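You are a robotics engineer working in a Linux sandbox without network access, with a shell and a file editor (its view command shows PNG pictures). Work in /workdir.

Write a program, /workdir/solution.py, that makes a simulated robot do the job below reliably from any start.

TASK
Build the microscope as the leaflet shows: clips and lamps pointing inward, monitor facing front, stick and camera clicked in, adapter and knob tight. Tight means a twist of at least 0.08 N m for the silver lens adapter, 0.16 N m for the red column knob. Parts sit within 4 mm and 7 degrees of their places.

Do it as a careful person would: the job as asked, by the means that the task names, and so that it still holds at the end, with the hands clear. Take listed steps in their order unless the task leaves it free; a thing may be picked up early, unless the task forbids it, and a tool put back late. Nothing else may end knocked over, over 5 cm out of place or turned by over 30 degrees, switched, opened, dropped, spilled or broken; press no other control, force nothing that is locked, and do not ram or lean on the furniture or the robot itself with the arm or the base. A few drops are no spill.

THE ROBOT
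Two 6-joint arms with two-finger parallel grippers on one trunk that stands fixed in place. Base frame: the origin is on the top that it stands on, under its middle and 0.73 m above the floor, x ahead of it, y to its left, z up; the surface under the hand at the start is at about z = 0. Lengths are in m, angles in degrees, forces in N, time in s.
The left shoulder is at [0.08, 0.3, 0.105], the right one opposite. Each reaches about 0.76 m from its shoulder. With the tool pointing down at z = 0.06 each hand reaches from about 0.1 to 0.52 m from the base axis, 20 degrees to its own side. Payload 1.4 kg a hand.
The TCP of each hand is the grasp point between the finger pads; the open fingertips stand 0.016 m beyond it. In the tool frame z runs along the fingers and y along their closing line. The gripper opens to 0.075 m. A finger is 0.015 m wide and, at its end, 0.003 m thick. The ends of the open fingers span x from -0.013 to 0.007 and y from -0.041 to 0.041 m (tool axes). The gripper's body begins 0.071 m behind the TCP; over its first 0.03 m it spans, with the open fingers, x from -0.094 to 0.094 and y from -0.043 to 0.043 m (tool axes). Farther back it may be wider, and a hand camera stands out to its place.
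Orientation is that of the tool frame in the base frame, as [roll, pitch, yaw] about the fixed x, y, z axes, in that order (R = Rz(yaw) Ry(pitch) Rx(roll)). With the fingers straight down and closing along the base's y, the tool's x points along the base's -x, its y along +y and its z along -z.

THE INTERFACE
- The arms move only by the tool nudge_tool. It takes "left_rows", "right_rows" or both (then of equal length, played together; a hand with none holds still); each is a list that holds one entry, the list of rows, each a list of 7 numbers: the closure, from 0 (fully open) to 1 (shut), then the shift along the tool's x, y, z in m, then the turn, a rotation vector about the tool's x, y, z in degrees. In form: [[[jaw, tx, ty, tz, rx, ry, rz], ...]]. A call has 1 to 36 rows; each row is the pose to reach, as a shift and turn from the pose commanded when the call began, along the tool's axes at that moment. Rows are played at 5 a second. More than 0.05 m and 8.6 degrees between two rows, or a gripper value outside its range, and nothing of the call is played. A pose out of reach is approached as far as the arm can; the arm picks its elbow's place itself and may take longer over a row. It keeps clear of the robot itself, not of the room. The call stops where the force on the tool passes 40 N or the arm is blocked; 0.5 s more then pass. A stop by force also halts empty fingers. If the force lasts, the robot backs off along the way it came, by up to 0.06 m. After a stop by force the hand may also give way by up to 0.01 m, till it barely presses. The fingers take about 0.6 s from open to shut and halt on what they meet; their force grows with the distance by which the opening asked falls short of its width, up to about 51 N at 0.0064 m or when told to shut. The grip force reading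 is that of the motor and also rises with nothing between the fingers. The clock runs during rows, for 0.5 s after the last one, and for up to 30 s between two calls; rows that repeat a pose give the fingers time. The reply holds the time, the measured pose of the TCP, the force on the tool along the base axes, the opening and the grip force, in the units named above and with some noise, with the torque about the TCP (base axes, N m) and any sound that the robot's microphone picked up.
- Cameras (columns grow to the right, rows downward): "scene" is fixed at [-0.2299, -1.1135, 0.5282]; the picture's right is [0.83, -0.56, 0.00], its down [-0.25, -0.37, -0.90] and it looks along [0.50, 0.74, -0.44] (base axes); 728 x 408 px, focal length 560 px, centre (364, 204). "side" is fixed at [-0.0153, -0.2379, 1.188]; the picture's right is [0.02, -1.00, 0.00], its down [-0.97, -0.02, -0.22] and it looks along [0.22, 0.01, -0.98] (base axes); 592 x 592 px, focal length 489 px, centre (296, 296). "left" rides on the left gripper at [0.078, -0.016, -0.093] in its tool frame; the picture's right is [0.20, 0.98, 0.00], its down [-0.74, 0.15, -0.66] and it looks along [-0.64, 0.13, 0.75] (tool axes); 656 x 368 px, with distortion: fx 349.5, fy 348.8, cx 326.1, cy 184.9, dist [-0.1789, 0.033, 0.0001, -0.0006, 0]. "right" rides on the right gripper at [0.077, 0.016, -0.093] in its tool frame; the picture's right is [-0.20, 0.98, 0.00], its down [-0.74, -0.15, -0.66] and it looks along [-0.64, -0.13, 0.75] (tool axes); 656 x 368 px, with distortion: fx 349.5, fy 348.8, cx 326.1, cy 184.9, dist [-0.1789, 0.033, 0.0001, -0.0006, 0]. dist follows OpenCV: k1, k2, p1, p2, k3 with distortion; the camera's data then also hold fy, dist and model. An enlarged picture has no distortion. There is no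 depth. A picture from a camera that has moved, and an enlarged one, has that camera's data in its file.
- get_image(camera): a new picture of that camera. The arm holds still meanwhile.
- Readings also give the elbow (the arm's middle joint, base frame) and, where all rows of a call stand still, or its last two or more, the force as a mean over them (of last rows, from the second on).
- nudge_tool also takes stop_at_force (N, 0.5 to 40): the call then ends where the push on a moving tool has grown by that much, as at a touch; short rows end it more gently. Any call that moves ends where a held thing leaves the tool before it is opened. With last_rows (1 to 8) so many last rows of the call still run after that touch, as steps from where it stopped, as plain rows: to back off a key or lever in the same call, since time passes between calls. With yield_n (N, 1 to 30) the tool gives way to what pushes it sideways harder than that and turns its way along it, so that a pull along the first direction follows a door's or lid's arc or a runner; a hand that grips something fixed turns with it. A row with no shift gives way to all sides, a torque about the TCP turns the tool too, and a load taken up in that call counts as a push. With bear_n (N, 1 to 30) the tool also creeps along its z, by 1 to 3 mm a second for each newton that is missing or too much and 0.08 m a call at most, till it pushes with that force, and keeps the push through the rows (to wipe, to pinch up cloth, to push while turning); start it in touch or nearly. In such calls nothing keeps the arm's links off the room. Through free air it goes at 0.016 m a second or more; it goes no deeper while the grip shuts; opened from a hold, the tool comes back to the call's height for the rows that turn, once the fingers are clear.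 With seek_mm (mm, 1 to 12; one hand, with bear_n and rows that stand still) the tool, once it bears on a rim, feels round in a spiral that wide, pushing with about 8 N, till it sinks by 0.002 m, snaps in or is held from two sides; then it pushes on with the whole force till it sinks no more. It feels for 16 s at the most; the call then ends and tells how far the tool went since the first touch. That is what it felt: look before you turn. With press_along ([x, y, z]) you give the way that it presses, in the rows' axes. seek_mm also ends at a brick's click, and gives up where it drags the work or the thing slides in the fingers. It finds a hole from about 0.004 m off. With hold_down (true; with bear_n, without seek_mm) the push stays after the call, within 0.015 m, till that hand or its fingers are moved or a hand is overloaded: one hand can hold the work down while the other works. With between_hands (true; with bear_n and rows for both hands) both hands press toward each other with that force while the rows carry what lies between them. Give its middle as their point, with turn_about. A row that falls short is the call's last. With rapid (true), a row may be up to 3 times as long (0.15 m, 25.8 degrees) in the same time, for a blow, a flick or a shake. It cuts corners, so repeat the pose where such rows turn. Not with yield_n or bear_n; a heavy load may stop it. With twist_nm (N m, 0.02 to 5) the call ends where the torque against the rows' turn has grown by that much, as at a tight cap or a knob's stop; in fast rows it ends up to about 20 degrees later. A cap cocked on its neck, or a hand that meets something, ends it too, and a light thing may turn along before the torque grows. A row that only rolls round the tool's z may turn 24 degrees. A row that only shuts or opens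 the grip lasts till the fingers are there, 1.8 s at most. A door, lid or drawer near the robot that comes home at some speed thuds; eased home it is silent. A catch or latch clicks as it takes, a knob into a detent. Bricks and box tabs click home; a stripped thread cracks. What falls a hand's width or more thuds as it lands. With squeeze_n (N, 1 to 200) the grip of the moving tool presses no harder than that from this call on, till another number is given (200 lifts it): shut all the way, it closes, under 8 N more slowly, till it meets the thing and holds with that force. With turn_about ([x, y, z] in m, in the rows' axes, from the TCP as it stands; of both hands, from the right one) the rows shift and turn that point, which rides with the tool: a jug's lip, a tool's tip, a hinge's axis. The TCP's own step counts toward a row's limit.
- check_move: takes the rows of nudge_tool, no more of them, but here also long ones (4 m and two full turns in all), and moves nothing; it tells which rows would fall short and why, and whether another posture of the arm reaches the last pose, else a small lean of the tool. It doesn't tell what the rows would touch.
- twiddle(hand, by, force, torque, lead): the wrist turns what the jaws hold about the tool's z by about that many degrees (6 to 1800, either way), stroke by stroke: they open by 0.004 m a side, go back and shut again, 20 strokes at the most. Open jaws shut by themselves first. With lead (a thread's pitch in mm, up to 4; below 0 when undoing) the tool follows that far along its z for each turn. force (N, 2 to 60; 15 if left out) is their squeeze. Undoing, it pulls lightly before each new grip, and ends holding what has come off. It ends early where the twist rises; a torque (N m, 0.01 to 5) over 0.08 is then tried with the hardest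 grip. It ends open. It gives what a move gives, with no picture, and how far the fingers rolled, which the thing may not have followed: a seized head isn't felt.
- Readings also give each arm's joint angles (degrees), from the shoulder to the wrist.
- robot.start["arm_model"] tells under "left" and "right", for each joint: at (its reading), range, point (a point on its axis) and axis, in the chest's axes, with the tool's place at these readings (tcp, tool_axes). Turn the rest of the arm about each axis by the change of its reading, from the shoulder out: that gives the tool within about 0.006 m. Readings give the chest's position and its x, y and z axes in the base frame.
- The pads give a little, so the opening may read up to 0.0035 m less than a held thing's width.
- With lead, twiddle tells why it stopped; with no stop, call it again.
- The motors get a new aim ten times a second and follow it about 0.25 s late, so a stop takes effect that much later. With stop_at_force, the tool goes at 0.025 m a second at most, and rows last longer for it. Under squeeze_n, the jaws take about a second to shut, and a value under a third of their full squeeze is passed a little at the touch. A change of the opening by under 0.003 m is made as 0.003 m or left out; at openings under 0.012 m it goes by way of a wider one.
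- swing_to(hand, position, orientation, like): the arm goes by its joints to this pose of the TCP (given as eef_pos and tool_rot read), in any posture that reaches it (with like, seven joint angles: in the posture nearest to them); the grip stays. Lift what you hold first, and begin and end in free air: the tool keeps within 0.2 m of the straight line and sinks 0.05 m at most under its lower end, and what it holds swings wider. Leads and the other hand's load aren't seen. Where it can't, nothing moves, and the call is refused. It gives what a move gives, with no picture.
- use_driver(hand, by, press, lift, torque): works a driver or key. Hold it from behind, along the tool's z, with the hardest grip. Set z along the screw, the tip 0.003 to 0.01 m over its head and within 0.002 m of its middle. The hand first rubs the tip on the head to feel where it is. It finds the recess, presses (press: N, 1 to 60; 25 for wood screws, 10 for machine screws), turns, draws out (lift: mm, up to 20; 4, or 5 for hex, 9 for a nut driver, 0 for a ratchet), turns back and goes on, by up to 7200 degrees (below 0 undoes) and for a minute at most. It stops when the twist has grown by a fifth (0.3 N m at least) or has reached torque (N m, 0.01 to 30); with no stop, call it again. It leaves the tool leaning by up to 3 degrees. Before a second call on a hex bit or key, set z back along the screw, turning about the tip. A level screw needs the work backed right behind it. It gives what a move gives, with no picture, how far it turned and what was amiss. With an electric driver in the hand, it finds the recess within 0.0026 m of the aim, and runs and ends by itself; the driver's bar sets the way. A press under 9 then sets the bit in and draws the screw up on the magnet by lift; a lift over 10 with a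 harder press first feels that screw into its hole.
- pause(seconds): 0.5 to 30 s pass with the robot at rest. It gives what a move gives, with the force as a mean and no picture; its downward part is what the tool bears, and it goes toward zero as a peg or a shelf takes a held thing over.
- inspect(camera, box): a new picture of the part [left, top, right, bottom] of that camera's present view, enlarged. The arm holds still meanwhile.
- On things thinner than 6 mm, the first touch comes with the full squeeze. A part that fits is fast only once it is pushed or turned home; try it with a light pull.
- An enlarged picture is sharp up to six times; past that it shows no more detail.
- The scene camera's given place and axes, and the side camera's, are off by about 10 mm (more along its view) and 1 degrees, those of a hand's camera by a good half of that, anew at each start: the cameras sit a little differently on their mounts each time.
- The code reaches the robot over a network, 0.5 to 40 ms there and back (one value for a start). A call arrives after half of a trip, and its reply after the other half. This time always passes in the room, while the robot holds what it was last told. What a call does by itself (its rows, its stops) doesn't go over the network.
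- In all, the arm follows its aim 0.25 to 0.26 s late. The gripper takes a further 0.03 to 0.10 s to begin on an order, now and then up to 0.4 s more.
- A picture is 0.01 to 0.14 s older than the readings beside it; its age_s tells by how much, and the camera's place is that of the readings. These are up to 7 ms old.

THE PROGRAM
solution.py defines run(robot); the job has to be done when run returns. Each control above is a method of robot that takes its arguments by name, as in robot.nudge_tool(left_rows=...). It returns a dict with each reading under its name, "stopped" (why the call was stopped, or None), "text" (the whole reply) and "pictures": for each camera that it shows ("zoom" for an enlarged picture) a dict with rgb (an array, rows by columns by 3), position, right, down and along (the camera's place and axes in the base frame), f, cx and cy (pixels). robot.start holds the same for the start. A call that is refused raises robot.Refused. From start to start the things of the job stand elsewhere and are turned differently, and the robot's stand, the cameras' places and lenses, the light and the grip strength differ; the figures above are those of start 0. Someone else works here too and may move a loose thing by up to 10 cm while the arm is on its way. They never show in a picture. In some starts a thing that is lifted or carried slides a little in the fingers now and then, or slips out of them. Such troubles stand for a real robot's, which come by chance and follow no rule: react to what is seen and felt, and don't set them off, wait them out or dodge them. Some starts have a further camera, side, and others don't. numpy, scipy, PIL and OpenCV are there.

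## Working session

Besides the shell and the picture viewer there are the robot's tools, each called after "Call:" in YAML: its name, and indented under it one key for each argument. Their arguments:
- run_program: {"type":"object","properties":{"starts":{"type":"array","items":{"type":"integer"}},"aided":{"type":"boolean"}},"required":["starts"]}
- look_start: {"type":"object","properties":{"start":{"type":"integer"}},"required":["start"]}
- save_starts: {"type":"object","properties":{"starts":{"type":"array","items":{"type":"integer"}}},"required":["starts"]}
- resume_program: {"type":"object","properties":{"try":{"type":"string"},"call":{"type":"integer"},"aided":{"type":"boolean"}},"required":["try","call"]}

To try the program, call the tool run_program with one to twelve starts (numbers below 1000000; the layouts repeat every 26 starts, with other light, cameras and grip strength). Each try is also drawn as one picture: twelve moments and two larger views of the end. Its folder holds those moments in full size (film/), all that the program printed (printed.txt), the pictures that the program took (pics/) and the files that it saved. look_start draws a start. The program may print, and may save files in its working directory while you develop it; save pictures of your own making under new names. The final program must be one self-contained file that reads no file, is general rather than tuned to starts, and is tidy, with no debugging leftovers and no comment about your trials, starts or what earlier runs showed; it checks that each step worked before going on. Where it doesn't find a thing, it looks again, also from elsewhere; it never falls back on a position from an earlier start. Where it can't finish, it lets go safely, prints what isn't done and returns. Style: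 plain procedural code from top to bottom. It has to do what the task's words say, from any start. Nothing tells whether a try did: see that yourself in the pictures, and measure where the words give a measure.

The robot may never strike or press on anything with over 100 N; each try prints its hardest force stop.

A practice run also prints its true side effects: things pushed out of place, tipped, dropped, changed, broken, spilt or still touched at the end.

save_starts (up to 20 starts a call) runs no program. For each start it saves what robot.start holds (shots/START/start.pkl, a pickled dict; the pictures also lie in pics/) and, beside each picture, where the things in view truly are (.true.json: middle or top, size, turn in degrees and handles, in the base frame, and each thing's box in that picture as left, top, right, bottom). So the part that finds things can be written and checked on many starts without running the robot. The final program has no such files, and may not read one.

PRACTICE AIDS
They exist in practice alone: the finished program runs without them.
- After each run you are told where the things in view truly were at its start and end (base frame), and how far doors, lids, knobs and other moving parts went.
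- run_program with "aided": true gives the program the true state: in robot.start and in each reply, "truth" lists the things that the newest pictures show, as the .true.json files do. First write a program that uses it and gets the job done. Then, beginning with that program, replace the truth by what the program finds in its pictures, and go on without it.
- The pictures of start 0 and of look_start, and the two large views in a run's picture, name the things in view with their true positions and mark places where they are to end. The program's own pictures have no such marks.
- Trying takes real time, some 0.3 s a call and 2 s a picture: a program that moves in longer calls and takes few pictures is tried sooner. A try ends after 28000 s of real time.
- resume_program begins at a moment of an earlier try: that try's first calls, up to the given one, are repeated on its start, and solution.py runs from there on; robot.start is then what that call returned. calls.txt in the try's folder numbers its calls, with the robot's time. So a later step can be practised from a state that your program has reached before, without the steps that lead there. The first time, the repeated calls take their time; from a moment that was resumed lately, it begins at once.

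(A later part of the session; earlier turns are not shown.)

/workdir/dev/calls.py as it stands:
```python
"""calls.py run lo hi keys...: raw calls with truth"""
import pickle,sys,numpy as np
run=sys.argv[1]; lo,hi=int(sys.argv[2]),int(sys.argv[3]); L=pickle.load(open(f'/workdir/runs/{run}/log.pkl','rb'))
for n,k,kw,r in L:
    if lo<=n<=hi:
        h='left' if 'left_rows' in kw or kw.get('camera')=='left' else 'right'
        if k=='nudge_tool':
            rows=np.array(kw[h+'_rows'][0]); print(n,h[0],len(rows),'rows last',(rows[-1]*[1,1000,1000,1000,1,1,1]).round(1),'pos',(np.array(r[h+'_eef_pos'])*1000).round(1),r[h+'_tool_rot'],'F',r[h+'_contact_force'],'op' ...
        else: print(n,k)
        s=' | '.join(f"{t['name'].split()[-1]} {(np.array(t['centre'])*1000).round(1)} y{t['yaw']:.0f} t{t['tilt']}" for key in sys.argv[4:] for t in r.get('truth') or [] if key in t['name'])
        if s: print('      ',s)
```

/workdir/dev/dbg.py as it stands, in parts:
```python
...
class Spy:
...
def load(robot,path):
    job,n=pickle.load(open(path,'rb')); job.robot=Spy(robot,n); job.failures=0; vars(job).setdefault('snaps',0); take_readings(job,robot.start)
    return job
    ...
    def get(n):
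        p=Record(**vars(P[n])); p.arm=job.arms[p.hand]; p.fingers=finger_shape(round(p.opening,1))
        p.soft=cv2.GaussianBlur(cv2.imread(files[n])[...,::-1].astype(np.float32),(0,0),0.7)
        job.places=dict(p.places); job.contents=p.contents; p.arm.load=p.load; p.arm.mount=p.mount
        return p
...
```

```bash
cd /workdir/dev; cat > cl3.py <<'E'
import pickle,sys,re,numpy as np,glob
for run in sorted(glob.glob('/workdir/runs/034_*'))+['/workdir/runs/032_start7','/workdir/runs/032_start44']:
    L=pickle.load(open(run+'/log.pkl','rb')); marks=[]
    lines=open(run+'/log.txt').read().split('\n')
    for a,b in zip(lines,lines[1:]):
        if a.startswith('====='): marks.append((int(re.search(r'\[(\d+)\]',b)[1]),a[6:].rsplit(' ',2)[0]))
    if len(marks)<4: continue
    last={}; out=[]
    for n,k,kw,r in L:
        if n<marks[3][0]: continue
        base=None
        for t in r.get('truth') or []:
            if t['name']=='stage clip' and t['centre'][2]>0.03:
                key='+' if t['yaw']<0 else '-'
                if key in last and last[key][1]!=t['yaw']:
                    st=[m for c,m in marks if c<=n][-1]; st0=[m for c,m in marks if c<=last[key][0]][-1]
                    out.append(f"{key}{last[key][0]}-{n}({st if st==st0 else st0+'/'+st}):{t['yaw']-last[key][1]:+.0f}")
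                last[key]=(n,t['yaw'])
    print(run[-11:],' '.join(out))
E
python3 cl3.py; python3 cl2.py 034_start13 034_start47 034_start19 2>&1 | cut -c1-330
```

```text
034_start12 -502-503(adapter):+1 +502-503(adapter):-1 -509-510(adapter):+1 +509-510(adapter):-1 -516-517(adapter):-1 -523-524(adapter):+2 +523-524(adapter):-1 +549-550(adapter):+1 -550-551(adapter):+2 +550-551(adapter):-1 -568-569(adapter):+1 +568-569(adapter):-1 -587-588(adapter):+1 +675-676(camera):+2 -681-682(camera):-1 +681-682(camera):-71 +682-683(camera):-15 +683-684(camera):+4 +684-685(camera):+6 +685-686(camera):+1 +686-687(camera):+23 -688-688(camera):+77 -688-689(camera):-77 -689-689(camera):+77 -689-690(camera):-77 -690-690(camera):+77 -690-691(camera):-77 -691-691(camera):+77 -691-692(camera):-77 -692-692(camera):+77 -692-693(camera):-77 -693-693(camera):+77 -693-694(camera):-77 -694-694(camera):+77 -694-695(camera):-77 -695-695(camera):+77 -695-696(camera):-77 -696-696(camera):+77 -696-697(camera):-77 -697-697(camera):+77 -697-698(camera):-77 -698-698(camera):+77 -698-699(camera):-77 -699-699(camera):+77 -699-700(camera):-77 -700-700(camera):+77 -700-701(camera):-77 -701-701(camera):+77 -701-702(camera):-77 -702-702(camera):+77 -702-703(camera):-77 -703-703(camera):+77 -703-704(camera):-77 -704-704(camera):+77 -704-705(camera):-77 -705-705(camera):+77 -705-706(camera):-77 -706-706(camera):+77 -706-707(camera):-77 -707-707(camera):+77 -707-708(camera):-77 -708-708(camera):+77 -708-709(camera):-77 -709-709(camera):+77 -709-710(camera):-77 -710-710(camera):+77 -710-711(camera):-77 -711-711(camera):+77 -711-712(camera):-77 -712-712(camera):+77 -712-713(camera):-77 -713-713(camera):+77 -713-714(camera):-77 -714-714(camera):+77 -714-715(camera):-77 -715-715(camera):+77 -715-716(camera):-77 -716-716(camera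):+77 -716-717(camera):-77 -717-717(camera):+77 -717-718(camera):-77 -718-718(camera):+77 -718-719(camera):-77 -719-719(camera):+77 -719-720(camera):-77 -720-720(camera):+77 -720-721(camera):-77 -721-721(camera):+77 -721-722(camera):-77 -722-722(camera):+77 -722-723(camera):-77 -723-723(camera):+77 -723-724(camera):-77 -724-724(camera):+77 -724-725(camera):-77 -725-725(camera):+77 -725-726(camera):-77 -726-726(camera):+77 -726-727(camera):-77 -727-727(camera):+77 -727-728(camera/short sleeve):-77 -728-728(short sleeve):+77 -728-729(short sleeve):-77 -729-729(short sleeve):+77 -729-730(short sleeve):-77 -730-730(short sleeve):+77 -730-731(short sleeve):-77 -731-731(short sleeve):+77 -731-732(short sleeve):-77 -732-732(short sleeve):+77 -732-733(short sleeve):-77 -733-733(short sleeve):+77 -733-734(short sleeve):-77 -734-734(short sleeve):+77 -734-735(short sleeve):-77 -735-735(short sleeve):+77 -735-736(short sleeve):-77 -736-736(short sleeve):+77 -736-737(short sleeve):-77 -737-737(short sleeve):+77 -737-738(short sleeve):-77 -738-738(short sleeve):+77 -738-739(short sleeve):-77 -739-739(short sleeve):+77 -739-740(short sleeve):-77 -740-740(short sleeve):+77 -740-741(short sleeve):-77 -741-741(short sleeve):+77 -741-742(short sleeve):-77 -742-742(short sleeve):+77 -742-743(short sleeve):-77 -743-743(short sleeve):+77 -743-744(short sleeve):-77 -744-744(short sleeve):+77 -744-745(short sleeve):-77 -745-745(short sleeve):+77 -745-746(short sleeve):-77 -746-746(short sleeve):+77 -746-747(short sleeve):-77 -747-747(short sleeve):+77 -747-748(short sleeve):-77 -748-748(short sleeve):+77 -748-749(short sleeve):-77 -749-749(short sleeve):+77 -749-750(short sleeve):-77 -750-750(short sleeve):+77 -750-751(short sleeve):-77 -751-751(short sleeve):+77 -751-752(short sleeve):-77 -752-752(short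 sleeve):+77 -752-753(short sleeve):-77 -753-753(short sleeve):+77 -753-754(short sleeve):-77 -754-754(short sleeve):+77 -754-755(short sleeve):-77 -755-755(short sleeve):+77 -755-756(short sleeve):-77 -756-756(short sleeve):+77 -756-757(short sleeve):-77 -757-757(short sleeve):+77 -757-758(short sleeve):-77 -758-758(short sleeve):+77 -758-759(short sleeve):-77 -759-759(short sleeve):+77 -759-760(short sleeve):-77 -760-760(short sleeve):+77 -760-761(short sleeve):-77 -761-761(short sleeve):+77 -761-762(short sleeve):-77 -762-762(short sleeve):+77 -762-763(short sleeve):-77 -763-763(short sleeve):+77 -763-764(short sleeve):-77 -764-764(short sleeve):+77 -764-765(short sleeve):-77 -765-765(short sleeve):+77 -765-766(short sleeve):-77 -766-766(short sleeve):+77 -766-767(short sleeve):-77 -767-767(short sleeve):+77 -767-768(short sleeve):-77 -768-768(short sleeve):+77 -768-769(short sleeve):-77 -769-769(short sleeve):+77 -769-770(short sleeve):-77 -770-770(short sleeve):+77 -770-771(short sleeve):-77 -771-771(short sleeve):+77 -771-772(short sleeve):-77 -772-772(short sleeve):+77 -772-773(short sleeve):-77 -773-773(short sleeve):+77 -773-774(short sleeve):-77 -774-774(short sleeve):+77 -774-775(short sleeve):-77 -775-775(short sleeve):+77 -775-776(short sleeve):-77 -776-776(short sleeve):+77 -776-777(short sleeve):-77 -777-777(short sleeve):+77 -777-778(short sleeve):-77 -778-778(short sleeve):+77 -778-779(short sleeve):-77 -779-779(short sleeve):+77 -779-780(short sleeve):-77 -780-780(short sleeve):+77 -780-781(short sleeve):-77 -781-781(short sleeve):+77 -781-782(short sleeve):-77 -782-782(short sleeve):+77 -782-783(short sleeve):-77 -783-783(short sleeve):+77 -783-784(short sleeve):-77 -784-784(short sleeve):+77 -784-785(short sleeve):-77 -785-785(short sleeve):+77 -785-786(short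 sleeve/bracket):-77 -786-786(bracket):+77 -786-787(bracket):-77 -787-787(bracket):+77 -787-788(bracket):-77 -788-788(bracket):+77 -788-789(bracket):-77 -789-789(bracket):+77 -789-790(bracket):-77 -790-790(bracket):+77 -790-791(bracket):-77 -791-791(bracket):+77 -791-792(bracket):-77 -792-792(bracket):+77 -792-793(bracket):-77 -793-793(bracket):+77 -793-794(bracket):-77 -794-794(bracket):+77 -794-795(bracket):-77 -795-795(bracket):+77 -795-796(bracket):-77 -796-796(bracket):+77 -796-797(bracket):-77 -797-797(bracket):+77 -797-798(bracket):-77 -798-798(bracket):+77 -798-799(bracket):-77 -799-799(bracket):+77 -799-800(bracket):-77 -800-800(bracket):+77 -800-801(bracket):-77 -801-801(bracket):+77 -801-802(bracket):-77 -802-802(bracket):+77 -802-803(bracket):-77 -803-803(bracket):+77 -803-804(bracket):-77 -804-804(bracket):+77 -804-805(bracket):-77 -805-805(bracket):+77 -805-806(bracket):-77 -806-806(bracket):+77 -806-807(bracket):-77 -807-807(bracket):+77 -807-808(bracket):-77 -808-808(bracket):+77 -808-809(bracket):-77 -809-809(bracket):+77 -809-810(bracket):-77 -810-810(bracket):+77 -810-811(bracket):-77 -811-811(bracket):+77 -811-812(bracket):-77 -812-812(bracket):+77 -812-813(bracket):-77 -813-813(bracket):+77 -813-814(bracket):-77 -814-814(bracket):+77 -814-815(bracket):-77 -815-815(bracket):+77 -815-816(bracket):-77 -816-816(bracket):+77 -816-817(bracket):-77 -817-817(bracket):+77 -817-818(bracket):-77 -818-818(bracket):+77 -818-819(bracket):-77 -819-819(bracket):+77 -819-820(bracket):-77 -820-820(bracket):+77 -820-821(bracket):-77 -821-821(bracket):+77 -821-822(bracket):-77 -822-822(bracket):+77 -822-823(bracket):-77 -823-823(bracket):+77 -823-824(bracket):-77 -824-824(bracket):+77 -824-825(bracket):-77 -825-825(bracket):+77 -825-826(bracket):-77 -826-826(bracket):+77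 -826-827(bracket):-77 -827-827(bracket):+77 -827-828(bracket):-77 -828-828(bracket):+77 -828-829(bracket):-77 -829-829(bracket):+77 -829-830(bracket):-77 -830-830(bracket):+77 -830-831(bracket):-77 -831-831(bracket):+77 -831-832(bracket):-77 -832-832(bracket):+77 -832-833(bracket):-77 -833-833(bracket):+77 -833-834(bracket):-77 -834-834(bracket):+77 -834-835(bracket):-77 -835-835(bracket):+77 -835-836(bracket):-77 -836-836(bracket):+77 -836-837(bracket):-77 -837-837(bracket):+77 -837-838(bracket):-77 -838-838(bracket):+77 -838-839(bracket):-77 -839-839(bracket):+77 -839-840(bracket):-77 -840-840(bracket):+77 -840-841(bracket):-77 -841-841(bracket):+77 -841-842(bracket):-77 -842-842(bracket):+77 -842-843(bracket):-77 -843-843(bracket):+77 -843-844(bracket):-77 -844-844(bracket):+77 -844-845(bracket/knob):-77 -845-845(knob):+77 -845-846(knob):-77 -846-846(knob):+77 -846-847(knob):-77 -847-847(knob):+77 -847-848(knob):-77 -848-848(knob):+77 -848-849(knob):-77 -849-849(knob):+77 -849-850(knob):-77 -850-850(knob):+77 -850-851(knob):-77 -851-851(knob):+77 -851-852(knob):-77 -852-852(knob):+77 -852-853(knob):-77 -853-853(knob):+77 -853-854(knob):-77 -854-854(knob):+77 -854-855(knob):-77 -855-855(knob):+77 -855-856(knob):-77 -856-856(knob):+77 -856-857(knob):-77 -857-857(knob):+77 -857-858(knob):-77 -858-858(knob):+77 -858-859(knob):-77 -859-859(knob):+77 -859-860(knob):-77 -860-860(knob):+77 -860-861(knob):-77 -861-861(knob):+77 -861-862(knob):-77 -862-862(knob):+77 -862-863(knob):-77 -863-863(knob):+77 -863-864(knob):-77 -864-864(knob):+77 -864-865(knob):-77 -865-865(knob):+77 -865-866(knob):-77 -866-866(knob):+77 -866-867(knob):-77 -867-867(knob):+77 -867-868(knob):-77 -868-868(knob):+77 -868-869(knob):-77 -869-869(knob):+77 -869-870(knob):-77 -870-870(knob):+77 -870-871(knob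):-77 -871-871(knob):+77 -871-872(knob):-77 -872-872(knob):+77 -872-873(knob):-77 -873-873(knob):+77 -873-874(knob):-77 -874-874(knob):+77 -874-875(knob):-77 -875-875(knob):+77 -875-876(knob):-77 -876-876(knob):+77 -876-877(knob):-77 -877-877(knob):+77 -877-878(knob):-77 -878-878(knob):+77 -878-879(knob):-77 -879-879(knob):+77 -879-880(knob):-77 -880-880(knob):+77 -880-881(knob):-77 -881-881(knob):+77 -881-882(knob):-77 -882-882(knob):+77 -882-883(knob):-77 -883-883(knob):+77 -883-884(knob):-77 -884-884(knob):+77 -884-885(knob):-77 -885-885(knob):+77 -885-886(knob):-77 -886-886(knob):+77 -886-887(knob):-77 -887-887(knob):+77 -887-888(knob):-77 -888-888(knob):+77 -888-889(knob):-77 -889-889(knob):+77 -889-890(knob):-77 -890-890(knob):+77 -890-891(knob):-77 -891-891(knob):+77 -891-892(knob):-77 -892-892(knob):+77 -892-893(knob):-77 -893-893(knob):+77 -893-894(knob):-77 -894-894(knob):+77 -894-895(knob):-77 -895-895(knob):+77 -895-896(knob):-77 -896-896(knob):+77 -896-897(knob):-77 -897-897(knob):+77 -897-898(knob):-77 -898-898(knob):+77 -898-899(knob):-77 -899-899(knob):+77 -899-900(knob):-77 -900-900(knob):+77 -900-901(knob):-77 -901-901(knob):+77 -901-902(knob):-77 -902-902(knob):+76 -902-903(knob):-76 -903-903(knob):+76 -903-904(knob):-76 -904-904(knob):+76 -904-905(knob):-76 -905-905(knob):+76 -905-906(knob):-76 -906-906(knob):+76 -906-907(knob):-76 -907-907(knob):+76 -907-908(knob):-76 -908-908(knob):+76 -908-909(knob):-76 -909-909(knob):+76 -909-910(knob):-76 -910-910(knob):+76 -910-911(knob):-76 -911-911(knob):+76 -911-912(knob):-76 -912-912(knob):+76 -912-913(knob):-76 -913-913(knob):+76 -913-914(knob):-76 -914-914(knob):+76 -914-915(knob):-76 -915-915(knob):+76 -915-916(knob):-76 -916-916(knob):+76 -916-917(knob):-76 -917-917(knob):+76 -917-918(knob):-76 -918-918(knob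):+76 -918-919(knob):-76 -919-919(knob):+76 -919-920(knob):-76 -920-920(knob):+76 -920-921(knob):-76 -921-921(knob):+76 -921-922(knob):-76 -922-922(knob):+76 -922-923(knob):-76 -923-923(knob):+76 -923-924(knob):-76 -924-924(knob):+76 -924-925(knob):-76 -925-925(knob):+76 -925-926(knob):-76 -926-926(knob):+76 -926-927(knob):-76 -927-927(knob):+76 -927-928(knob):-77 -928-928(knob):+77 -928-929(knob):-77 -929-929(knob):+77 -929-930(knob):-77 -930-930(knob):+77 -930-931(knob):-77 -931-931(knob):+77 -931-932(knob):-77 -932-932(knob):+77 -932-933(knob):-77 -933-933(knob):+77 -933-934(knob):-77 -934-934(knob):+77 -934-935(knob):-77 -935-935(knob):+77 -935-936(knob):-77 -936-936(knob):+77 -936-937(knob):-77 -937-937(knob):+77 -937-938(knob):-77 -938-938(knob):+77 -938-939(knob):-77 -939-939(knob):+77 -939-940(knob):-77 -940-940(knob):+77 -940-941(knob):-77 -941-941(knob):+77 -941-942(knob):-77 -942-942(knob):+77 -942-943(knob):-77 -943-943(knob):+77 -943-944(knob):-77 -944-944(knob):+77 -944-945(knob):-77 -945-945(knob):+77 -945-946(knob):-77 -946-946(knob):+77 -946-947(knob):-77 -947-947(knob):+77 -947-948(knob):-77 -948-948(knob):+77 -948-949(knob):-77 -949-949(knob):+77 -949-950(knob):-77 -950-950(knob):+77 -950-951(knob):-77 -951-951(knob):+77 -951-952(knob):-77 -952-952(knob):+77 -952-953(knob):-77 -953-953(knob):+77 -953-954(knob):-77 -954-954(knob):+77 -954-955(knob):-77 -955-955(knob):+77 -955-956(knob):-77 -956-956(knob):+77 -956-957(knob):-77 -957-957(knob):+77 -957-958(knob):-77 -958-958(knob):+77 -958-959(knob):-77 -959-959(knob):+77 -959-960(knob):-77 -960-960(knob):+77 -960-961(knob):-77 -961-961(knob):+77 -961-962(knob):-77 -962-962(knob):+77 -962-963(knob):-77 -963-963(knob):+77 -963-964(knob):-77 -964-964(knob):+77 -964-965(knob):-77 -965-965(knob):+77 -965-966(knob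):-77 -966-966(knob):+77 -966-967(knob):-77 -967-967(knob):+77 -967-968(knob):-77 -968-968(knob):+77 -968-969(knob):-77 -969-969(knob):+77 -969-970(knob):-77 -970-970(knob):+77 -970-971(knob):-77 -971-971(knob):+77 -971-972(knob):-77 -972-972(knob):+77 -972-973(knob):-77 -973-973(knob):+77 -973-974(knob):-77 -974-974(knob):+77 -974-975(knob):-77 -975-975(knob):+77 -975-976(knob):-77 -976-976(knob):+77 -976-977(knob):-77 -977-977(knob):+77 -977-978(knob):-77 -978-978(knob):+77 -978-979(knob):-77 -979-979(knob):+77 -979-980(knob):-77 -980-980(knob):+77 -980-981(knob):-77 -981-981(knob):+77 -981-982(knob):-77 -982-982(knob):+77 -982-983(knob):-77 -983-983(knob):+77 -983-984(knob):-77 -984-984(knob):+77 -984-985(knob):-77 -985-985(knob):+77 -985-986(knob):-77 -986-986(knob):+77 -986-987(knob):-77 -987-987(knob):+77 -987-988(knob):-77 -988-988(knob):+77 -988-989(knob):-77 -989-989(knob):+77 -989-990(knob):-77 -990-990(knob):+77 -990-991(knob):-77 -991-991(knob):+77 -991-992(knob):-77 -992-992(knob):+77 -992-993(knob):-77 -993-993(knob):+77 -993-994(knob):-77 -994-994(knob):+77 -994-995(knob):-77 -995-995(knob):+77 -995-996(knob):-77 -996-996(knob):+77 -996-997(knob):-77 -997-997(knob):+77 -997-998(knob):-77 -998-998(knob):+77 -998-999(knob):-77 -999-999(knob):+77 -999-1000(knob):-77 -1000-1000(knob):+77 -1000-1001(knob):-77 -1001-1001(knob):+77 -1001-1002(knob):-77 -1002-1002(knob):+77 -1002-1003(knob):-77 -1003-1003(knob):+77 -1003-1004(knob):-77 -1004-1004(knob):+77 -1004-1005(knob):-77 -1005-1005(knob):+77 -1005-1006(knob):-77 -1006-1006(knob):+77 -1006-1007(knob):-77 -1007-1007(knob):+77 -1007-1008(knob):-77 -1008-1008(knob):+77 -1008-1009(knob):-77 -1009-1009(knob):+77 -1009-1010(knob):-77 -1010-1010(knob):+77 -1010-1011(knob):-77 -1011-1011(knob):+77 -1011-1012(knob):-77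 -1012-1012(knob):+77 -1012-1013(knob):-77 -1013-1013(knob):+77 -1013-1014(knob):-77 -1014-1014(knob):+77 -1014-1015(knob):-77 -1015-1015(knob):+77 -1015-1016(knob):-77 -1016-1016(knob):+77 -1016-1017(knob):-77 -1017-1017(knob):+77 -1017-1018(knob):-77 -1018-1018(knob):+77 -1018-1019(knob):-77 -1019-1019(knob):+77 -1019-1020(knob):-77 -1020-1020(knob):+77 -1020-1021(knob):-77 -1021-1021(knob):+77 -1021-1022(knob):-77 -1022-1022(knob):+77 -1022-1023(knob):-77 -1023-1023(knob):+77 -1023-1024(knob):-77 -1024-1024(knob):+77 -1024-1025(knob):-77 -1025-1025(knob):+77 -1025-1026(knob):-77 -1026-1026(knob):+77 -1026-1027(knob):-77 -1027-1027(knob):+77 -1027-1028(knob):-77 -1028-1028(knob):+77 -1028-1029(knob):-77 -1029-1029(knob):+77 -1029-1030(knob):-77 -1030-1030(knob):+77 -1030-1031(knob):-77 -1031-1031(knob):+77 -1031-1032(knob):-77 -1032-1032(knob):+77 -1032-1033(knob):-77 -1033-1033(knob):+77 -1033-1034(knob):-77 -1034-1034(knob):+77 -1034-1035(knob):-77 -1035-1035(knob):+77 -1035-1036(knob):-77 -1036-1036(knob):+77 -1036-1037(knob):-77 -1037-1037(knob):+77 -1037-1038(knob):-77 -1038-1038(knob):+77 -1038-1039(knob):-77 -1039-1039(knob):+77 -1039-1040(knob):-77 -1040-1040(knob):+77 -1040-1041(knob):-77 -1041-1041(knob):+77 -1041-1042(knob):-77 -1042-1042(knob):+77 -1042-1043(knob):-77 -1043-1043(knob):+77 -1043-1044(knob):-77 -1044-1044(knob):+77 -1044-1045(knob):-77 -1045-1045(knob):+77 -1045-1046(knob):-77 -1046-1046(knob):+77 -1046-1047(knob):-77 -1047-1047(knob):+77 -1047-1048(knob):-77 -1048-1048(knob):+77 -1048-1049(knob):-77 -1049-1049(knob):+77 -1049-1050(knob):-77 -1050-1050(knob):+77 -1050-1051(knob):-77 -1051-1051(knob):+77 -1051-1052(knob):-77 -1052-1052(knob):+77 -1052-1053(knob):-77 -1053-1053(knob):+77 -1053-1054(knob):-77 -1054-1054(knob):+77 -1054-1055(knob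):-77 -1055-1055(knob):+77 -1055-1056(knob):-77 -1056-1056(knob):+77 -1056-1057(knob):-77 -1057-1057(knob):+77 -1057-1058(knob):-77 -1058-1058(knob):+77 -1058-1059(knob):-77 -1059-1059(knob):+77 -1059-1060(knob):-77 -1060-1060(knob):+77 -1060-1061(knob):-77 -1061-1061(knob):+77 -1061-1062(knob):-77 -1062-1062(knob):+77 -1062-1063(knob/monitor):-77 -1063-1063(monitor):+77 -1063-1064(monitor):-77 -1064-1064(monitor):+77 -1064-1065(monitor):-77 -1065-1065(monitor):+77 -1065-1066(monitor):-77 -1066-1066(monitor):+77 -1066-1067(monitor):-77 -1067-1067(monitor):+77 -1067-1068(monitor):-77 -1068-1068(monitor):+77 -1068-1069(monitor):-77 -1069-1069(monitor):+77 -1069-1070(monitor):-77 -1070-1070(monitor):+77 -1070-1071(monitor):-77 -1071-1071(monitor):+77 -1071-1072(monitor):-77 -1072-1072(monitor):+77 -1072-1073(monitor):-77 -1073-1073(monitor):+77 -1073-1074(monitor):-77 -1074-1074(monitor):+77 -1074-1075(monitor):-77 -1075-1075(monitor):+77 -1075-1076(monitor):-77 -1076-1076(monitor):+77 -1076-1077(monitor):-77 -1077-1077(monitor):+77 -1077-1078(monitor):-77 -1078-1078(monitor):+77 -1078-1079(monitor):-77 -1079-1079(monitor):+77 -1079-1080(monitor):-77 -1080-1080(monitor):+77 -1080-1081(monitor):-77 -1081-1081(monitor):+77 -1081-1082(monitor):-77 -1082-1082(monitor):+77 -1082-1083(monitor):-77 -1083-1083(monitor):+77 -1083-1084(monitor):-77 -1084-1084(monitor):+77 -1084-1085(monitor):-77 -1085-1085(monitor):+77 -1085-1086(monitor):-77 -1086-1086(monitor):+77 -1086-1087(monitor):-77 -1087-1087(monitor):+77 -1087-1088(monitor):-77 -1088-1088(monitor):+77 -1088-1089(monitor):-77 -1089-1089(monitor):+77 -1089-1090(monitor):-77 -1090-1090(monitor):+77 -1090-1091(monitor):-77 -1091-1091(monitor):+77 -1091-1092(monitor):-77 -1092-1092(monitor):+77 -1092-1093(monitor):-77 -1093-1093(monitor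):+77 -1093-1094(monitor):-77 -1094-1094(monitor):+77 -1094-1095(monitor):-77 -1095-1095(monitor):+77 -1095-1096(monitor):-77 -1096-1096(monitor):+77 -1096-1097(monitor):-77 -1097-1097(monitor):+77 -1097-1098(monitor):-77 -1098-1098(monitor):+77 -1098-1099(monitor):-77 -1099-1099(monitor):+77 -1099-1100(monitor):-77 -1100-1100(monitor):+77 -1100-1101(monitor):-77 -1101-1101(monitor):+77 -1101-1102(monitor):-77 -1102-1102(monitor):+77 -1102-1103(monitor):-77 -1103-1103(monitor):+77 -1103-1104(monitor):-77 -1104-1104(monitor):+77 -1104-1105(monitor):-77 -1105-1105(monitor):+77 -1105-1106(monitor):-77 -1106-1106(monitor):+77 -1106-1107(monitor):-77 -1107-1107(monitor):+77 -1107-1108(monitor):-77 -1108-1108(monitor):+77 -1108-1109(monitor):-77 -1109-1109(monitor):+77 -1109-1110(monitor):-77 -1110-1110(monitor):+77 -1110-1111(monitor):-77 -1111-1111(monitor):+77 -1111-1112(monitor):-77 -1112-1112(monitor):+77 -1112-1113(monitor):-77 -1113-1113(monitor):+77 -1113-1114(monitor):-77 -1114-1114(monitor):+77 -1114-1115(monitor):-77 -1115-1115(monitor):+77 -1115-1116(monitor):-77 -1116-1116(monitor):+77 -1116-1117(monitor):-77 -1117-1117(monitor):+77 -1117-1118(monitor):-77 -1118-1118(monitor):+77 -1118-1119(monitor):-77 -1119-1119(monitor):+77 -1119-1120(monitor):-77 -1120-1120(monitor):+77 -1120-1121(monitor):-77 -1121-1121(monitor):+77 -1121-1122(monitor):-77 -1122-1122(monitor):+77 -1122-1123(monitor):-77 -1123-1123(monitor):+77 -1123-1124(monitor):-77 -1124-1124(monitor):+77 -1124-1125(monitor):-77 -1125-1125(monitor):+77 -1125-1126(monitor):-77 -1126-1126(monitor):+77 -1126-1127(monitor):-77 -1127-1127(monitor):+77 -1127-1128(monitor):-77 -1128-1128(monitor):+77 -1128-1129(monitor):-77 -1129-1129(monitor):+77 -1129-1130(monitor):-77 -1130-1130(monitor):+77 -1130-1131(monitor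):-77 -1131-1131(monitor):+77 -1131-1132(monitor):-77 -1132-1132(monitor):+77 -1132-1133(monitor):-77 -1133-1133(monitor):+77 -1133-1134(monitor):-77 -1134-1134(monitor):+77 -1134-1135(monitor):-77 -1135-1135(monitor):+77 -1135-1136(monitor):-77 -1136-1136(monitor):+77 -1136-1137(monitor):-77 -1137-1137(monitor):+77 -1137-1138(monitor):-77 -1138-1138(monitor):+77 -1138-1139(monitor):-77 -1139-1139(monitor):+77 -1139-1140(monitor):-77 -1140-1140(monitor):+77 -1140-1141(monitor):-77 -1141-1141(monitor):+77 -1141-1142(monitor):-77 -1142-1142(monitor):+77 -1142-1143(monitor):-77 -1143-1143(monitor):+77 -1143-1144(monitor):-77 -1144-1144(monitor):+77 -1144-1145(monitor):-77 -1145-1145(monitor):+77 -1145-1146(monitor):-77 -1146-1146(monitor):+77 -1146-1147(monitor):-77 -1147-1147(monitor):+77 -1147-1148(monitor):-77 -1148-1148(monitor):+77 -1148-1149(monitor):-76 -1149-1149(monitor):+76 -1149-1150(monitor):-76 -1150-1150(monitor):+76 -1150-1151(monitor):-76 -1151-1151(monitor):+76 -1151-1152(monitor):-76 -1152-1152(monitor):+76 -1152-1153(monitor):-75 -1153-1153(monitor):+76 -1153-1154(monitor):-76 -1154-1154(monitor):+76 -1154-1155(monitor):-76 -1155-1155(monitor):+76 -1155-1156(monitor):-76 -1156-1156(monitor):+76 -1156-1157(monitor):-76 -1157-1157(monitor):+76 -1157-1158(monitor):-76 -1158-1158(monitor):+76 -1158-1159(monitor):-76 -1159-1159(monitor):+76 -1159-1160(monitor):-76 -1160-1160(monitor):+76 -1160-1161(monitor):-76 -1161-1161(monitor):+76 -1161-1162(monitor):-76 -1162-1162(monitor):+76 -1162-1163(monitor):-76 -1163-1163(monitor):+76 -1163-1164(monitor):-76 -1164-1164(monitor):+76 -1164-1165(monitor):-76 -1165-1165(monitor):+76 -1165-1166(monitor):-76 -1166-1166(monitor):+76 -1166-1167(monitor):-76 -1167-1167(monitor):+76 -1167-1168(monitor):-76 -1168-1168(monitor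):+76 -1168-1169(monitor):-76 -1169-1169(monitor):+76 -1169-1170(monitor):-76 -1170-1170(monitor):+76 -1170-1171(monitor):-76 -1171-1171(monitor):+76 -1171-1172(monitor):-76 -1172-1172(monitor):+76 -1172-1173(monitor):-76 -1173-1173(monitor):+76 -1173-1174(monitor):-76 -1174-1174(monitor):+76 -1174-1175(monitor):-76 -1175-1175(monitor):+76 -1175-1176(monitor):-76 -1176-1176(monitor):+76 -1176-1177(monitor):-76 -1177-1177(monitor):+76 -1177-1178(monitor):-76 -1178-1178(monitor):+76 -1178-1179(monitor):-76 -1179-1179(monitor):+76 -1179-1180(monitor):-76 -1180-1180(monitor):+76 -1180-1181(monitor):-76 -1181-1181(monitor):+76 -1181-1182(monitor):-76 -1182-1182(monitor):+76 -1182-1183(monitor):-76 -1183-1183(monitor):+76 -1183-1184(monitor):-76 -1184-1184(monitor):+76 -1184-1185(monitor):-76 -1185-1185(monitor):+76 -1185-1186(monitor):-76 -1186-1186(monitor):+76 -1186-1187(monitor):-76 -1187-1187(monitor):+76 -1187-1188(monitor):-76 -1188-1188(monitor):+76 -1188-1189(monitor):-76 -1189-1189(monitor):+76 -1189-1190(monitor):-76 -1190-1190(monitor):+76 -1190-1191(monitor):-76 -1191-1191(monitor):+76 -1191-1192(monitor):-76 -1192-1192(monitor):+76 -1192-1193(monitor):-76 -1193-1193(monitor):+76 -1193-1194(monitor):-76 -1194-1194(monitor):+76 -1194-1195(monitor):-76 -1195-1195(monitor):+76 -1195-1196(monitor):-76 -1196-1196(monitor):+76 -1196-1197(monitor):-76 -1197-1197(monitor):+76 -1197-1198(monitor):-76 -1198-1198(monitor):+76 -1198-1199(monitor):-76 -1199-1199(monitor):+76 -1199-1200(monitor):-76 -1200-1200(monitor):+76 -1200-1201(monitor):-76 -1201-1201(monitor):+76 -1201-1202(monitor):-76 -1202-1202(monitor):+76 -1202-1203(monitor):-76 -1203-1203(monitor):+76 -1203-1204(monitor):-76 -1204-1204(monitor):+76 -1204-1205(monitor):-76 -1205-1205(monitor):+76 -1205-1206(monitor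):-76 -1206-1206(monitor):+76 -1206-1207(monitor):-76 -1207-1207(monitor):+76 -1207-1208(monitor):-118 -1208-1208(monitor):+118 -1208-1209(monitor):-118 -1209-1209(monitor):+118 -1209-1210(monitor):-118 -1210-1210(monitor):+118 -1210-1211(monitor):-118 -1211-1211(monitor):+119 -1211-1212(monitor):-119 -1212-1212(monitor):+119 -1212-1213(monitor):-120 -1213-1213(monitor):+120 -1213-1214(monitor):-82 -1214-1214(monitor):+82 -1214-1215(monitor):-80 -1215-1215(monitor):+80 -1215-1216(monitor):-80 -1216-1216(monitor):+80 -1216-1217(monitor):-77 -1217-1217(monitor):+77 -1217-1218(monitor):-77 -1218-1218(monitor):+77 -1218-1219(monitor):-77 -1219-1219(monitor):+77 -1219-1220(monitor):-77 -1220-1220(monitor):+77 -1220-1221(monitor):-77 -1221-1221(monitor):+77 -1221-1222(monitor):-77 -1222-1222(monitor):+77 -1222-1223(monitor):-77 -1223-1223(monitor):+77 -1223-1224(monitor):-77 -1224-1224(monitor):+77 -1224-1225(monitor):-77 -1225-1225(monitor):+77 -1225-1226(monitor):-77 -1226-1226(monitor):+77 -1226-1227(monitor):-77 -1227-1227(monitor):+77 -1227-1228(monitor):-77 -1228-1228(monitor):+77 -1228-1229(monitor):-77 -1229-1229(monitor):+77 -1229-1230(monitor):-77 -1230-1230(monitor):+77 -1230-1231(monitor):-77 -1231-1231(monitor):+77 -1231-1232(monitor):-77 -1232-1232(monitor):+77 -1232-1233(monitor):-77 -1233-1233(monitor):+77 -1233-1234(monitor):-77 -1234-1234(monitor):+77 -1234-1235(monitor):-77 -1235-1235(monitor):+77 -1235-1236(monitor):-77 -1236-1236(monitor):+77 -1236-1237(monitor):-77 -1237-1237(monitor):+77 -1237-1238(monitor):-77 -1238-1238(monitor):+77 -1238-1239(monitor):-77 -1239-1239(monitor):+77 -1239-1240(monitor):-77 -1240-1240(monitor):+77 -1240-1241(monitor):-77 -1241-1241(monitor):+77 -1241-1242(monitor):-77 -1242-1242(monitor):+77 -1242-1243(monitor):-81 -1243-1243(monitor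):+81 -1243-1244(monitor):-82 -1244-1244(monitor):+82 -1244-1245(monitor):-82 -1245-1245(monitor):+82 -1245-1246(monitor):-82 -1246-1246(monitor):+82 -1246-1247(monitor):-88 -1247-1247(monitor):+88 -1247-1248(monitor):-88 -1248-1248(monitor):+88 -1248-1249(monitor):-88 -1249-1249(monitor):+88 -1249-1250(monitor):-82 -1250-1250(monitor):+82 -1250-1251(monitor):-82 -1251-1251(monitor):+82 -1251-1252(monitor):-82 -1252-1252(monitor):+82 -1252-1253(monitor):-89 -1253-1253(monitor):+89 -1253-1254(monitor):-89 -1254-1254(monitor):+89 -1254-1255(monitor):-89 -1255-1255(monitor):+89 -1255-1256(monitor):-89 -1256-1256(monitor):+89 -1256-1257(monitor):-89 -1257-1257(monitor):+89 -1257-1258(monitor):-89 -1258-1258(monitor):+89 -1258-1259(monitor):-89 -1259-1259(monitor):+89 -1259-1260(monitor):-96 -1260-1260(monitor):+96 -1260-1261(monitor):-96 -1261-1261(monitor):+96 -1261-1262(monitor):-96 -1262-1262(monitor):+96 -1262-1263(monitor):-96 -1263-1263(monitor):+96 -1263-1264(monitor):-96 -1264-1264(monitor):+96 -1264-1265(monitor):-96 -1265-1265(monitor):+96 -1265-1266(monitor):-96 -1266-1266(monitor):+96 -1266-1267(monitor):-96 -1267-1267(monitor):+96 -1267-1268(monitor):-96 -1268-1268(monitor):+96 -1268-1269(monitor):-96 -1269-1269(monitor):+96 -1269-1270(monitor):-98 -1270-1270(monitor):+98 -1270-1271(monitor):-99 -1271-1271(monitor):+99 -1271-1272(monitor):-99 -1272-1272(monitor):+99 -1272-1273(monitor):-99 -1273-1273(monitor):+99 -1273-1274(monitor):-99 -1274-1274(monitor):+99 -1274-1275(monitor):-99 -1275-1275(monitor):+99 -1275-1276(monitor):-99 -1276-1276(monitor):+99 -1276-1277(monitor):-99 -1277-1277(monitor):+99 -1277-1278(monitor):-99 -1278-1278(monitor):+99 -1278-1279(monitor):-99 -1279-1279(monitor):+99 -1279-1280(monitor):-99 -1280-1280(monitor):+99 -1280-1281(monitor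):-99 -1281-1281(monitor):+99 -1281-1282(monitor):-99 -1282-1282(monitor):+99 -1282-1283(monitor):-99 -1283-1283(monitor):+99 -1283-1284(monitor):-96 -1284-1284(monitor):+96 -1284-1285(monitor):-96 -1285-1285(monitor):+96 -1285-1286(monitor):-96 -1286-1286(monitor):+96 -1286-1287(monitor):-83 -1287-1287(monitor):+83 -1287-1288(monitor):-83 -1288-1288(monitor):+83 -1288-1289(monitor):-83 -1289-1289(monitor):+83 -1289-1290(monitor):-83 -1290-1290(monitor):+83 -1290-1291(monitor):-83 -1291-1291(monitor):+83 -1291-1292(monitor):-83 -1292-1292(monitor):+83 -1292-1293(monitor):-83 -1293-1293(monitor):+83
< truncated lines 2-6 >
...4-535(adapter):+1 +572-573(adapter):-1
034_start37 -404-405(adapter):+1 +435-436(adapter):+1 -435-436(adapter):-3 +441-442(adapter):+2 +458-459(adapter):-1 -458-459(adapter):-1 +479-480(adapter):-1 -499-500(adapter):-1 -550-551(camera):+5 -553-554(camera):-5
034_start47 -532-533(adapter):+1 +532-533(adapter):+1 -542-543(adapter):+1 +566-567(adapter):+1 -677-678(short sleeve):+2 +677-678(short sleeve):-3 -678-679(short sleeve):+1 +678-679(short sleeve):-2 -679-680(short sleeve):+2 +679-680(short sleeve):-1 -680-681(short sleeve):-1 +749-750(knob):-1 +1044-1045(monitor):-1 +1047-1048(monitor):+6 +1049-1050(monitor):+3 -1067-1068(monitor):+2 -1071-1072(monitor):-7
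/032_start7 -489-490(adapter):-1 +496-497(adapter):-1 -496-497(adapter):+2 +504-505(adapter):-1 -520-521(adapter):+2 +522-523(adapter):-1 -528-529(adapter):+1 +600-601(adapter):-1 +637-638(adapter):-1 +639-640(adapter):+6 +640-641(adapter):+1 +641-642(adapter):+1 +700-701(camera):+2 -700-701(camera):-1 +710-711(camera):-2 -710-711(camera):+2 +711-712(camera):-3 -711-712(camera):+1 +727-728(camera):+1 -727-728(camera):-5 -729-730(camera):-6 -731-732(camera):-1 -732-733(camera):-4 -744-745(camera):+11
032_start44 +576-577(adapter):+1 +578-579(adapter):+1 -578-579(adapter):-1
start13 11 y+45 | l n=0 | r n=0
start13 11 y-45 | l n=0 | r n=7 [0.64 z[ 0.5 0.2 -0.8] q[-58 -31 66 -41 -31 110.] own7]
start13 14 y+45 | l n=12 [0.33 z[-0.1 -0.9 -0.5] q[-67 40 -3 -95 24 16.] own68] | r n=0
start13 14 y-45 | l n=0 | r n=10 [0.62 z[ 0.5 0.2 -0.9] q[-54 -34 66 -41 -27 112.] own7]
start47 11 y+45 | l n=40 [0.21 z[ 0.6 0.1 -0.8] q[-74 24 18 -49 -37 104.] own172] | r n=21 [0.21 z[ 0.4 -0.2 -0.9] q[ 71  20  18 -35  28 -100.] own197]
start47 11 y-45 | l n=12 [0.14 z[ 0.5 0.1 -0.9] q[-75 44 -21 -24 -27 105.] own104] | r n=39 [0.37 z[ 0.1 0.9 -0.5] q[ 15 -10 57 -76 -55 -55.] own125]
start47 14 y+45 | l n=45 [0.32 z[ 0.6 -0.1 -0.8] q[-72 15 29 -64 -29 108.] own191] | r n=20 [0.36 z[ 0.7 -0.2 -0.7] q[ 76 21 26 -44 43 -96.] own194]
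start47 14 y-45 | l n=13 [0.31 z[ 0.5 0.1 -0.9] q[-75 42 -16 -29 -28 110.] own107] | r n=24 [0.37 z[ 0.7 -0.1 -0.7] q[ 71  1 51 -60 43 -96.] own123]
start19 11 y+45 | l n=11 [0.46 z[-0.1 -0.8 -0.5] q[-66 42 -7 -88 28 22.] own66] | r n=0
start19 11 y-45 | l n=0 | r n=9 [1.09 z[ 0.6 0.3 -0.8] q[-62 -27 69 -44 -38 106.] own2]
start19 14 y+45 | l n=14 [0.41 z[-0 -0.8 -0.6] q[-68 41 -9 -85 20 15.] own63] | r n=0
start19 14 y-45 | l n=0 | r n=3 [0.75 z[ 0.5 0.2 -0.8] q[-58 -33 69 -45 -33 106.] own3]
```

```bash
cd /workdir/dev; python3 calls.py 034_start12 496 504 clip adapter 'base' | tr -s ' ' | cut -c1-250; python3 calls.py 034_start47 675 681 clip 'short col' 'base' | tr -s ' ' | cut -c1-250
```

```text
496 r 3 rows last [0.4 0. 0. 0. 0. 0. 0. ] pos [ 239.2 -316.9 173.5] [178.6, 18.2, 117.4] F [-0.5, -1.7, -0.5] op 0.0457 t 858.5
 clip [ 240. -353. 37.] y88 t0 | clip [ 239. -286. 37.] y-91 t0 | adapter [ 238. -320. 166.] y56 t2 | base [ 265. -320. 101.] y-90 t0
497 r 29 rows last [ 0.4 -4.7 -3. -1.3 -36.7 0.6 -109.3] pos [ 235.7 -322.4 173.8] [179.6, 19.0, -127.2] F [-2.4, 2.9, -3.7] op 0.0457 t 864.9
 clip [ 240. -353. 37.] y88 t0 | clip [ 239. -286. 37.] y-91 t0 | adapter [ 238. -320. 166.] y56 t2 | base [ 265. -320. 101.] y-90 t0
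498 r 3 rows last [1. 0. 0. 0. 0. 0. 0.] pos [ 235.9 -322.5 173.9] [179.5, 19.0, -127.0] F [-1.0, 2.6, -0.2] op 0.0342 t 866.2
 clip [ 240. -353. 37.] y88 t0 | clip [ 239. -286. 37.] y-91 t0 | adapter [ 239. -320. 166.] y56 t2 | base [ 265. -320. 101.] y-90 t0
499 r 9 rows last [ 1. 3.1 5.5 5.1 12.4 0.8 38.5] pos [ 234.8 -319.8 173.1] [179.1, 18.8, -167.1] F [2.1, -1.3, 6.0] op 0.0342 t 868.7
 clip [ 240. -353. 37.] y88 t0 | clip [ 239. -286. 37.] y-91 t0 | adapter [ 238. -321. 166.] y15 t2 | base [ 265. -320. 101.] y-90 t0
500 r 9 rows last [ 1. -1.8 2.1 -0.3 12.4 0.4 38. ] pos [ 235.8 -318.4 172.9] [178.6, 18.2, 152.9] F [-1.9, 0.6, 0.3] op 0.0342 t 871.2
 clip [ 240. -353. 37.] y88 t0 | clip [ 239. -286. 37.] y-91 t0 | adapter [ 238. -321. 166.] y-24 t2 | base [ 265. -320. 101.] y-90 t0
501 r 8 rows last [ 1. -2.3 2.1 0.1 10.8 -0.6 33.3] pos [ 237.5 -316.7 173. ] [178.9, 18.0, 118.0] F [-1.6, -0.6, 1.4] op 0.0342 t 873.3
 clip [ 240. -353. 37.] y88 t0 | clip [ 239. -286. 37.] y-91 t0 | adapter [ 238. -321. 166.] y-59 t3 | base [ 265. -320. 101.] y-90 t0
502 r 4 rows last [ 1. -0.9 1. -1.2 -0.7 -0.5 0.1] pos [ 237.9 -317.6 173. ] [179.1, 17.9, 117.8] F [0.2, 1.0, 1.0] op 0.0342 t 874.6
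 clip [ 240. -353. 37.] y88 t0 | clip [ 239. -286. 37.] y-91 t0 | adapter [ 238. -321. 166.] y-59 t2 | base [ 265. -320. 101.] y-90 t0
503 r 3 rows last [0.4 0. 0. 0. 0. 0. 0. ] pos [ 239.2 -316.8 173.2] [178.6, 18.1, 117.6] F [0.1, -0.5, 0.6] op 0.0452 t 876.0
 clip [ 240. -353. 37.] y89 t0 | clip [ 240. -286. 37.] y-92 t0 | adapter [ 238. -322. 166.] y-34 t2 | base [ 265. -320. 101.] y-90 t0
504 r 29 rows last [ 0.4 -5.6 -2.6 -1.1 -36.6 0.3 -109.3] pos [ 236.2 -322.3 173.2] [179.8, 18.9, -127.2] F [-0.4, 2.2, -2.8] op 0.0452 t 882.3
 clip [ 240. -354. 37.] y89 t0 | clip [ 239. -286. 37.] y-92 t0 | adapter [ 239. -319. 166.] y-47 t2 | base [ 265. -320. 101.] y-90 t0
675 l 4 rows last [ 1. 21.9 -2.4 13.2 1.7 4.6 -2.4] pos [388.2 -67.9 202.4] [-180.0, 39.8, 87.8] F [-2.0, -0.2, 1.9] op 0.0292 t 1126.0
 clip [ 290. -104. 37.] y91 t0 | clip [290. -36. 37.] y-89 t0 | sleeve [383. -70. 200.] y178 t1 | base [315. -70. 101.] y-90 t0
676 l 13 rows last [ 1. 2.2 6.5 27.7 -3. -5.1 3.4] pos [387. -69.2 164. ] [179.1, 40.7, 87.3] F [3.5, -0.6, 4.2] op 0.0292 t 1130.0
 clip [ 290. -104. 37.] y91 t0 | clip [290. -36. 37.] y-89 t0 | sleeve [383. -70. 161.] y178 t0 | base [315. -70. 101.] y-90 t0
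677 l 4 rows last [ 1. 13.9 -5. 4.4 1.5 3.2 -1.8] pos [386.9 -68.9 161.4] [179.2, 40.5, 87.3] F [-3.7, 4.1, -0.7] op 0.0292 t 1131.3
 clip [ 290. -104. 37.] y91 t0 | clip [290. -36. 37.] y-89 t0 | sleeve [383. -70. 159.] y178 t0 | base [315. -70. 101.] y-90 t0
678 l 18 rows last [ 1. 2.1 -0.4 -0.7 0.4 -1.2 -0.1] pos [388.3 -66.9 153.1] [179.4, 40.4, 87.5] F [-3.0, -0.4, -1.8] op 0.0292 t 1135.4
 clip [ 289. -103. 37.] y93 t0 | clip [289. -36. 37.] y-92 t0 | sleeve [382. -70. 151.] y179 t0 | base [315. -70. 101.] y-90 t0
679 l 1 rows last [ 1. -12.4 6.9 -3.8 -2.2 -2.4 2. ] pos [388.1 -68.6 153.7] [179.1, 40.7, 87.3] F [3.5, -2.0, 1.3] op 0.0292 t 1136.5
 clip [ 289. -103. 37.] y94 t0 | clip [289. -36. 37.] y-94 t0 | sleeve [383. -70. 151.] y179 t0 | base [315. -70. 101.] y-90 t0
680 l 4 rows last [ 1. 16.8 -5.7 8.6 1.6 3.4 -1.8] pos [388.7 -67.9 152.1] [178.9, 40.6, 87.2] F [3.8, -2.1, 5.3] op 0.0292 t 1137.8
 clip [ 289. -103. 37.] y96 t0 | clip [290. -36. 37.] y-95 t0 | sleeve [384. -70. 150.] y179 t0 | base [316. -70. 101.] y-90 t0
681 l 4 rows last [ 1. -13.9 3.1 -7.2 -1.1 -2.8 1.5] pos [387. -69.2 152.6] [179.0, 40.7, 86.8] F [-4.2, 3.7, -2.9] op 0.0292 t 1139.2
 clip [ 289. -103. 37.] y95 t0 | clip [290. -36. 37.] y-95 t0 | sleeve [383. -70. 150.] y178 t0 | base [315. -70. 101.] y-91 t0
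```

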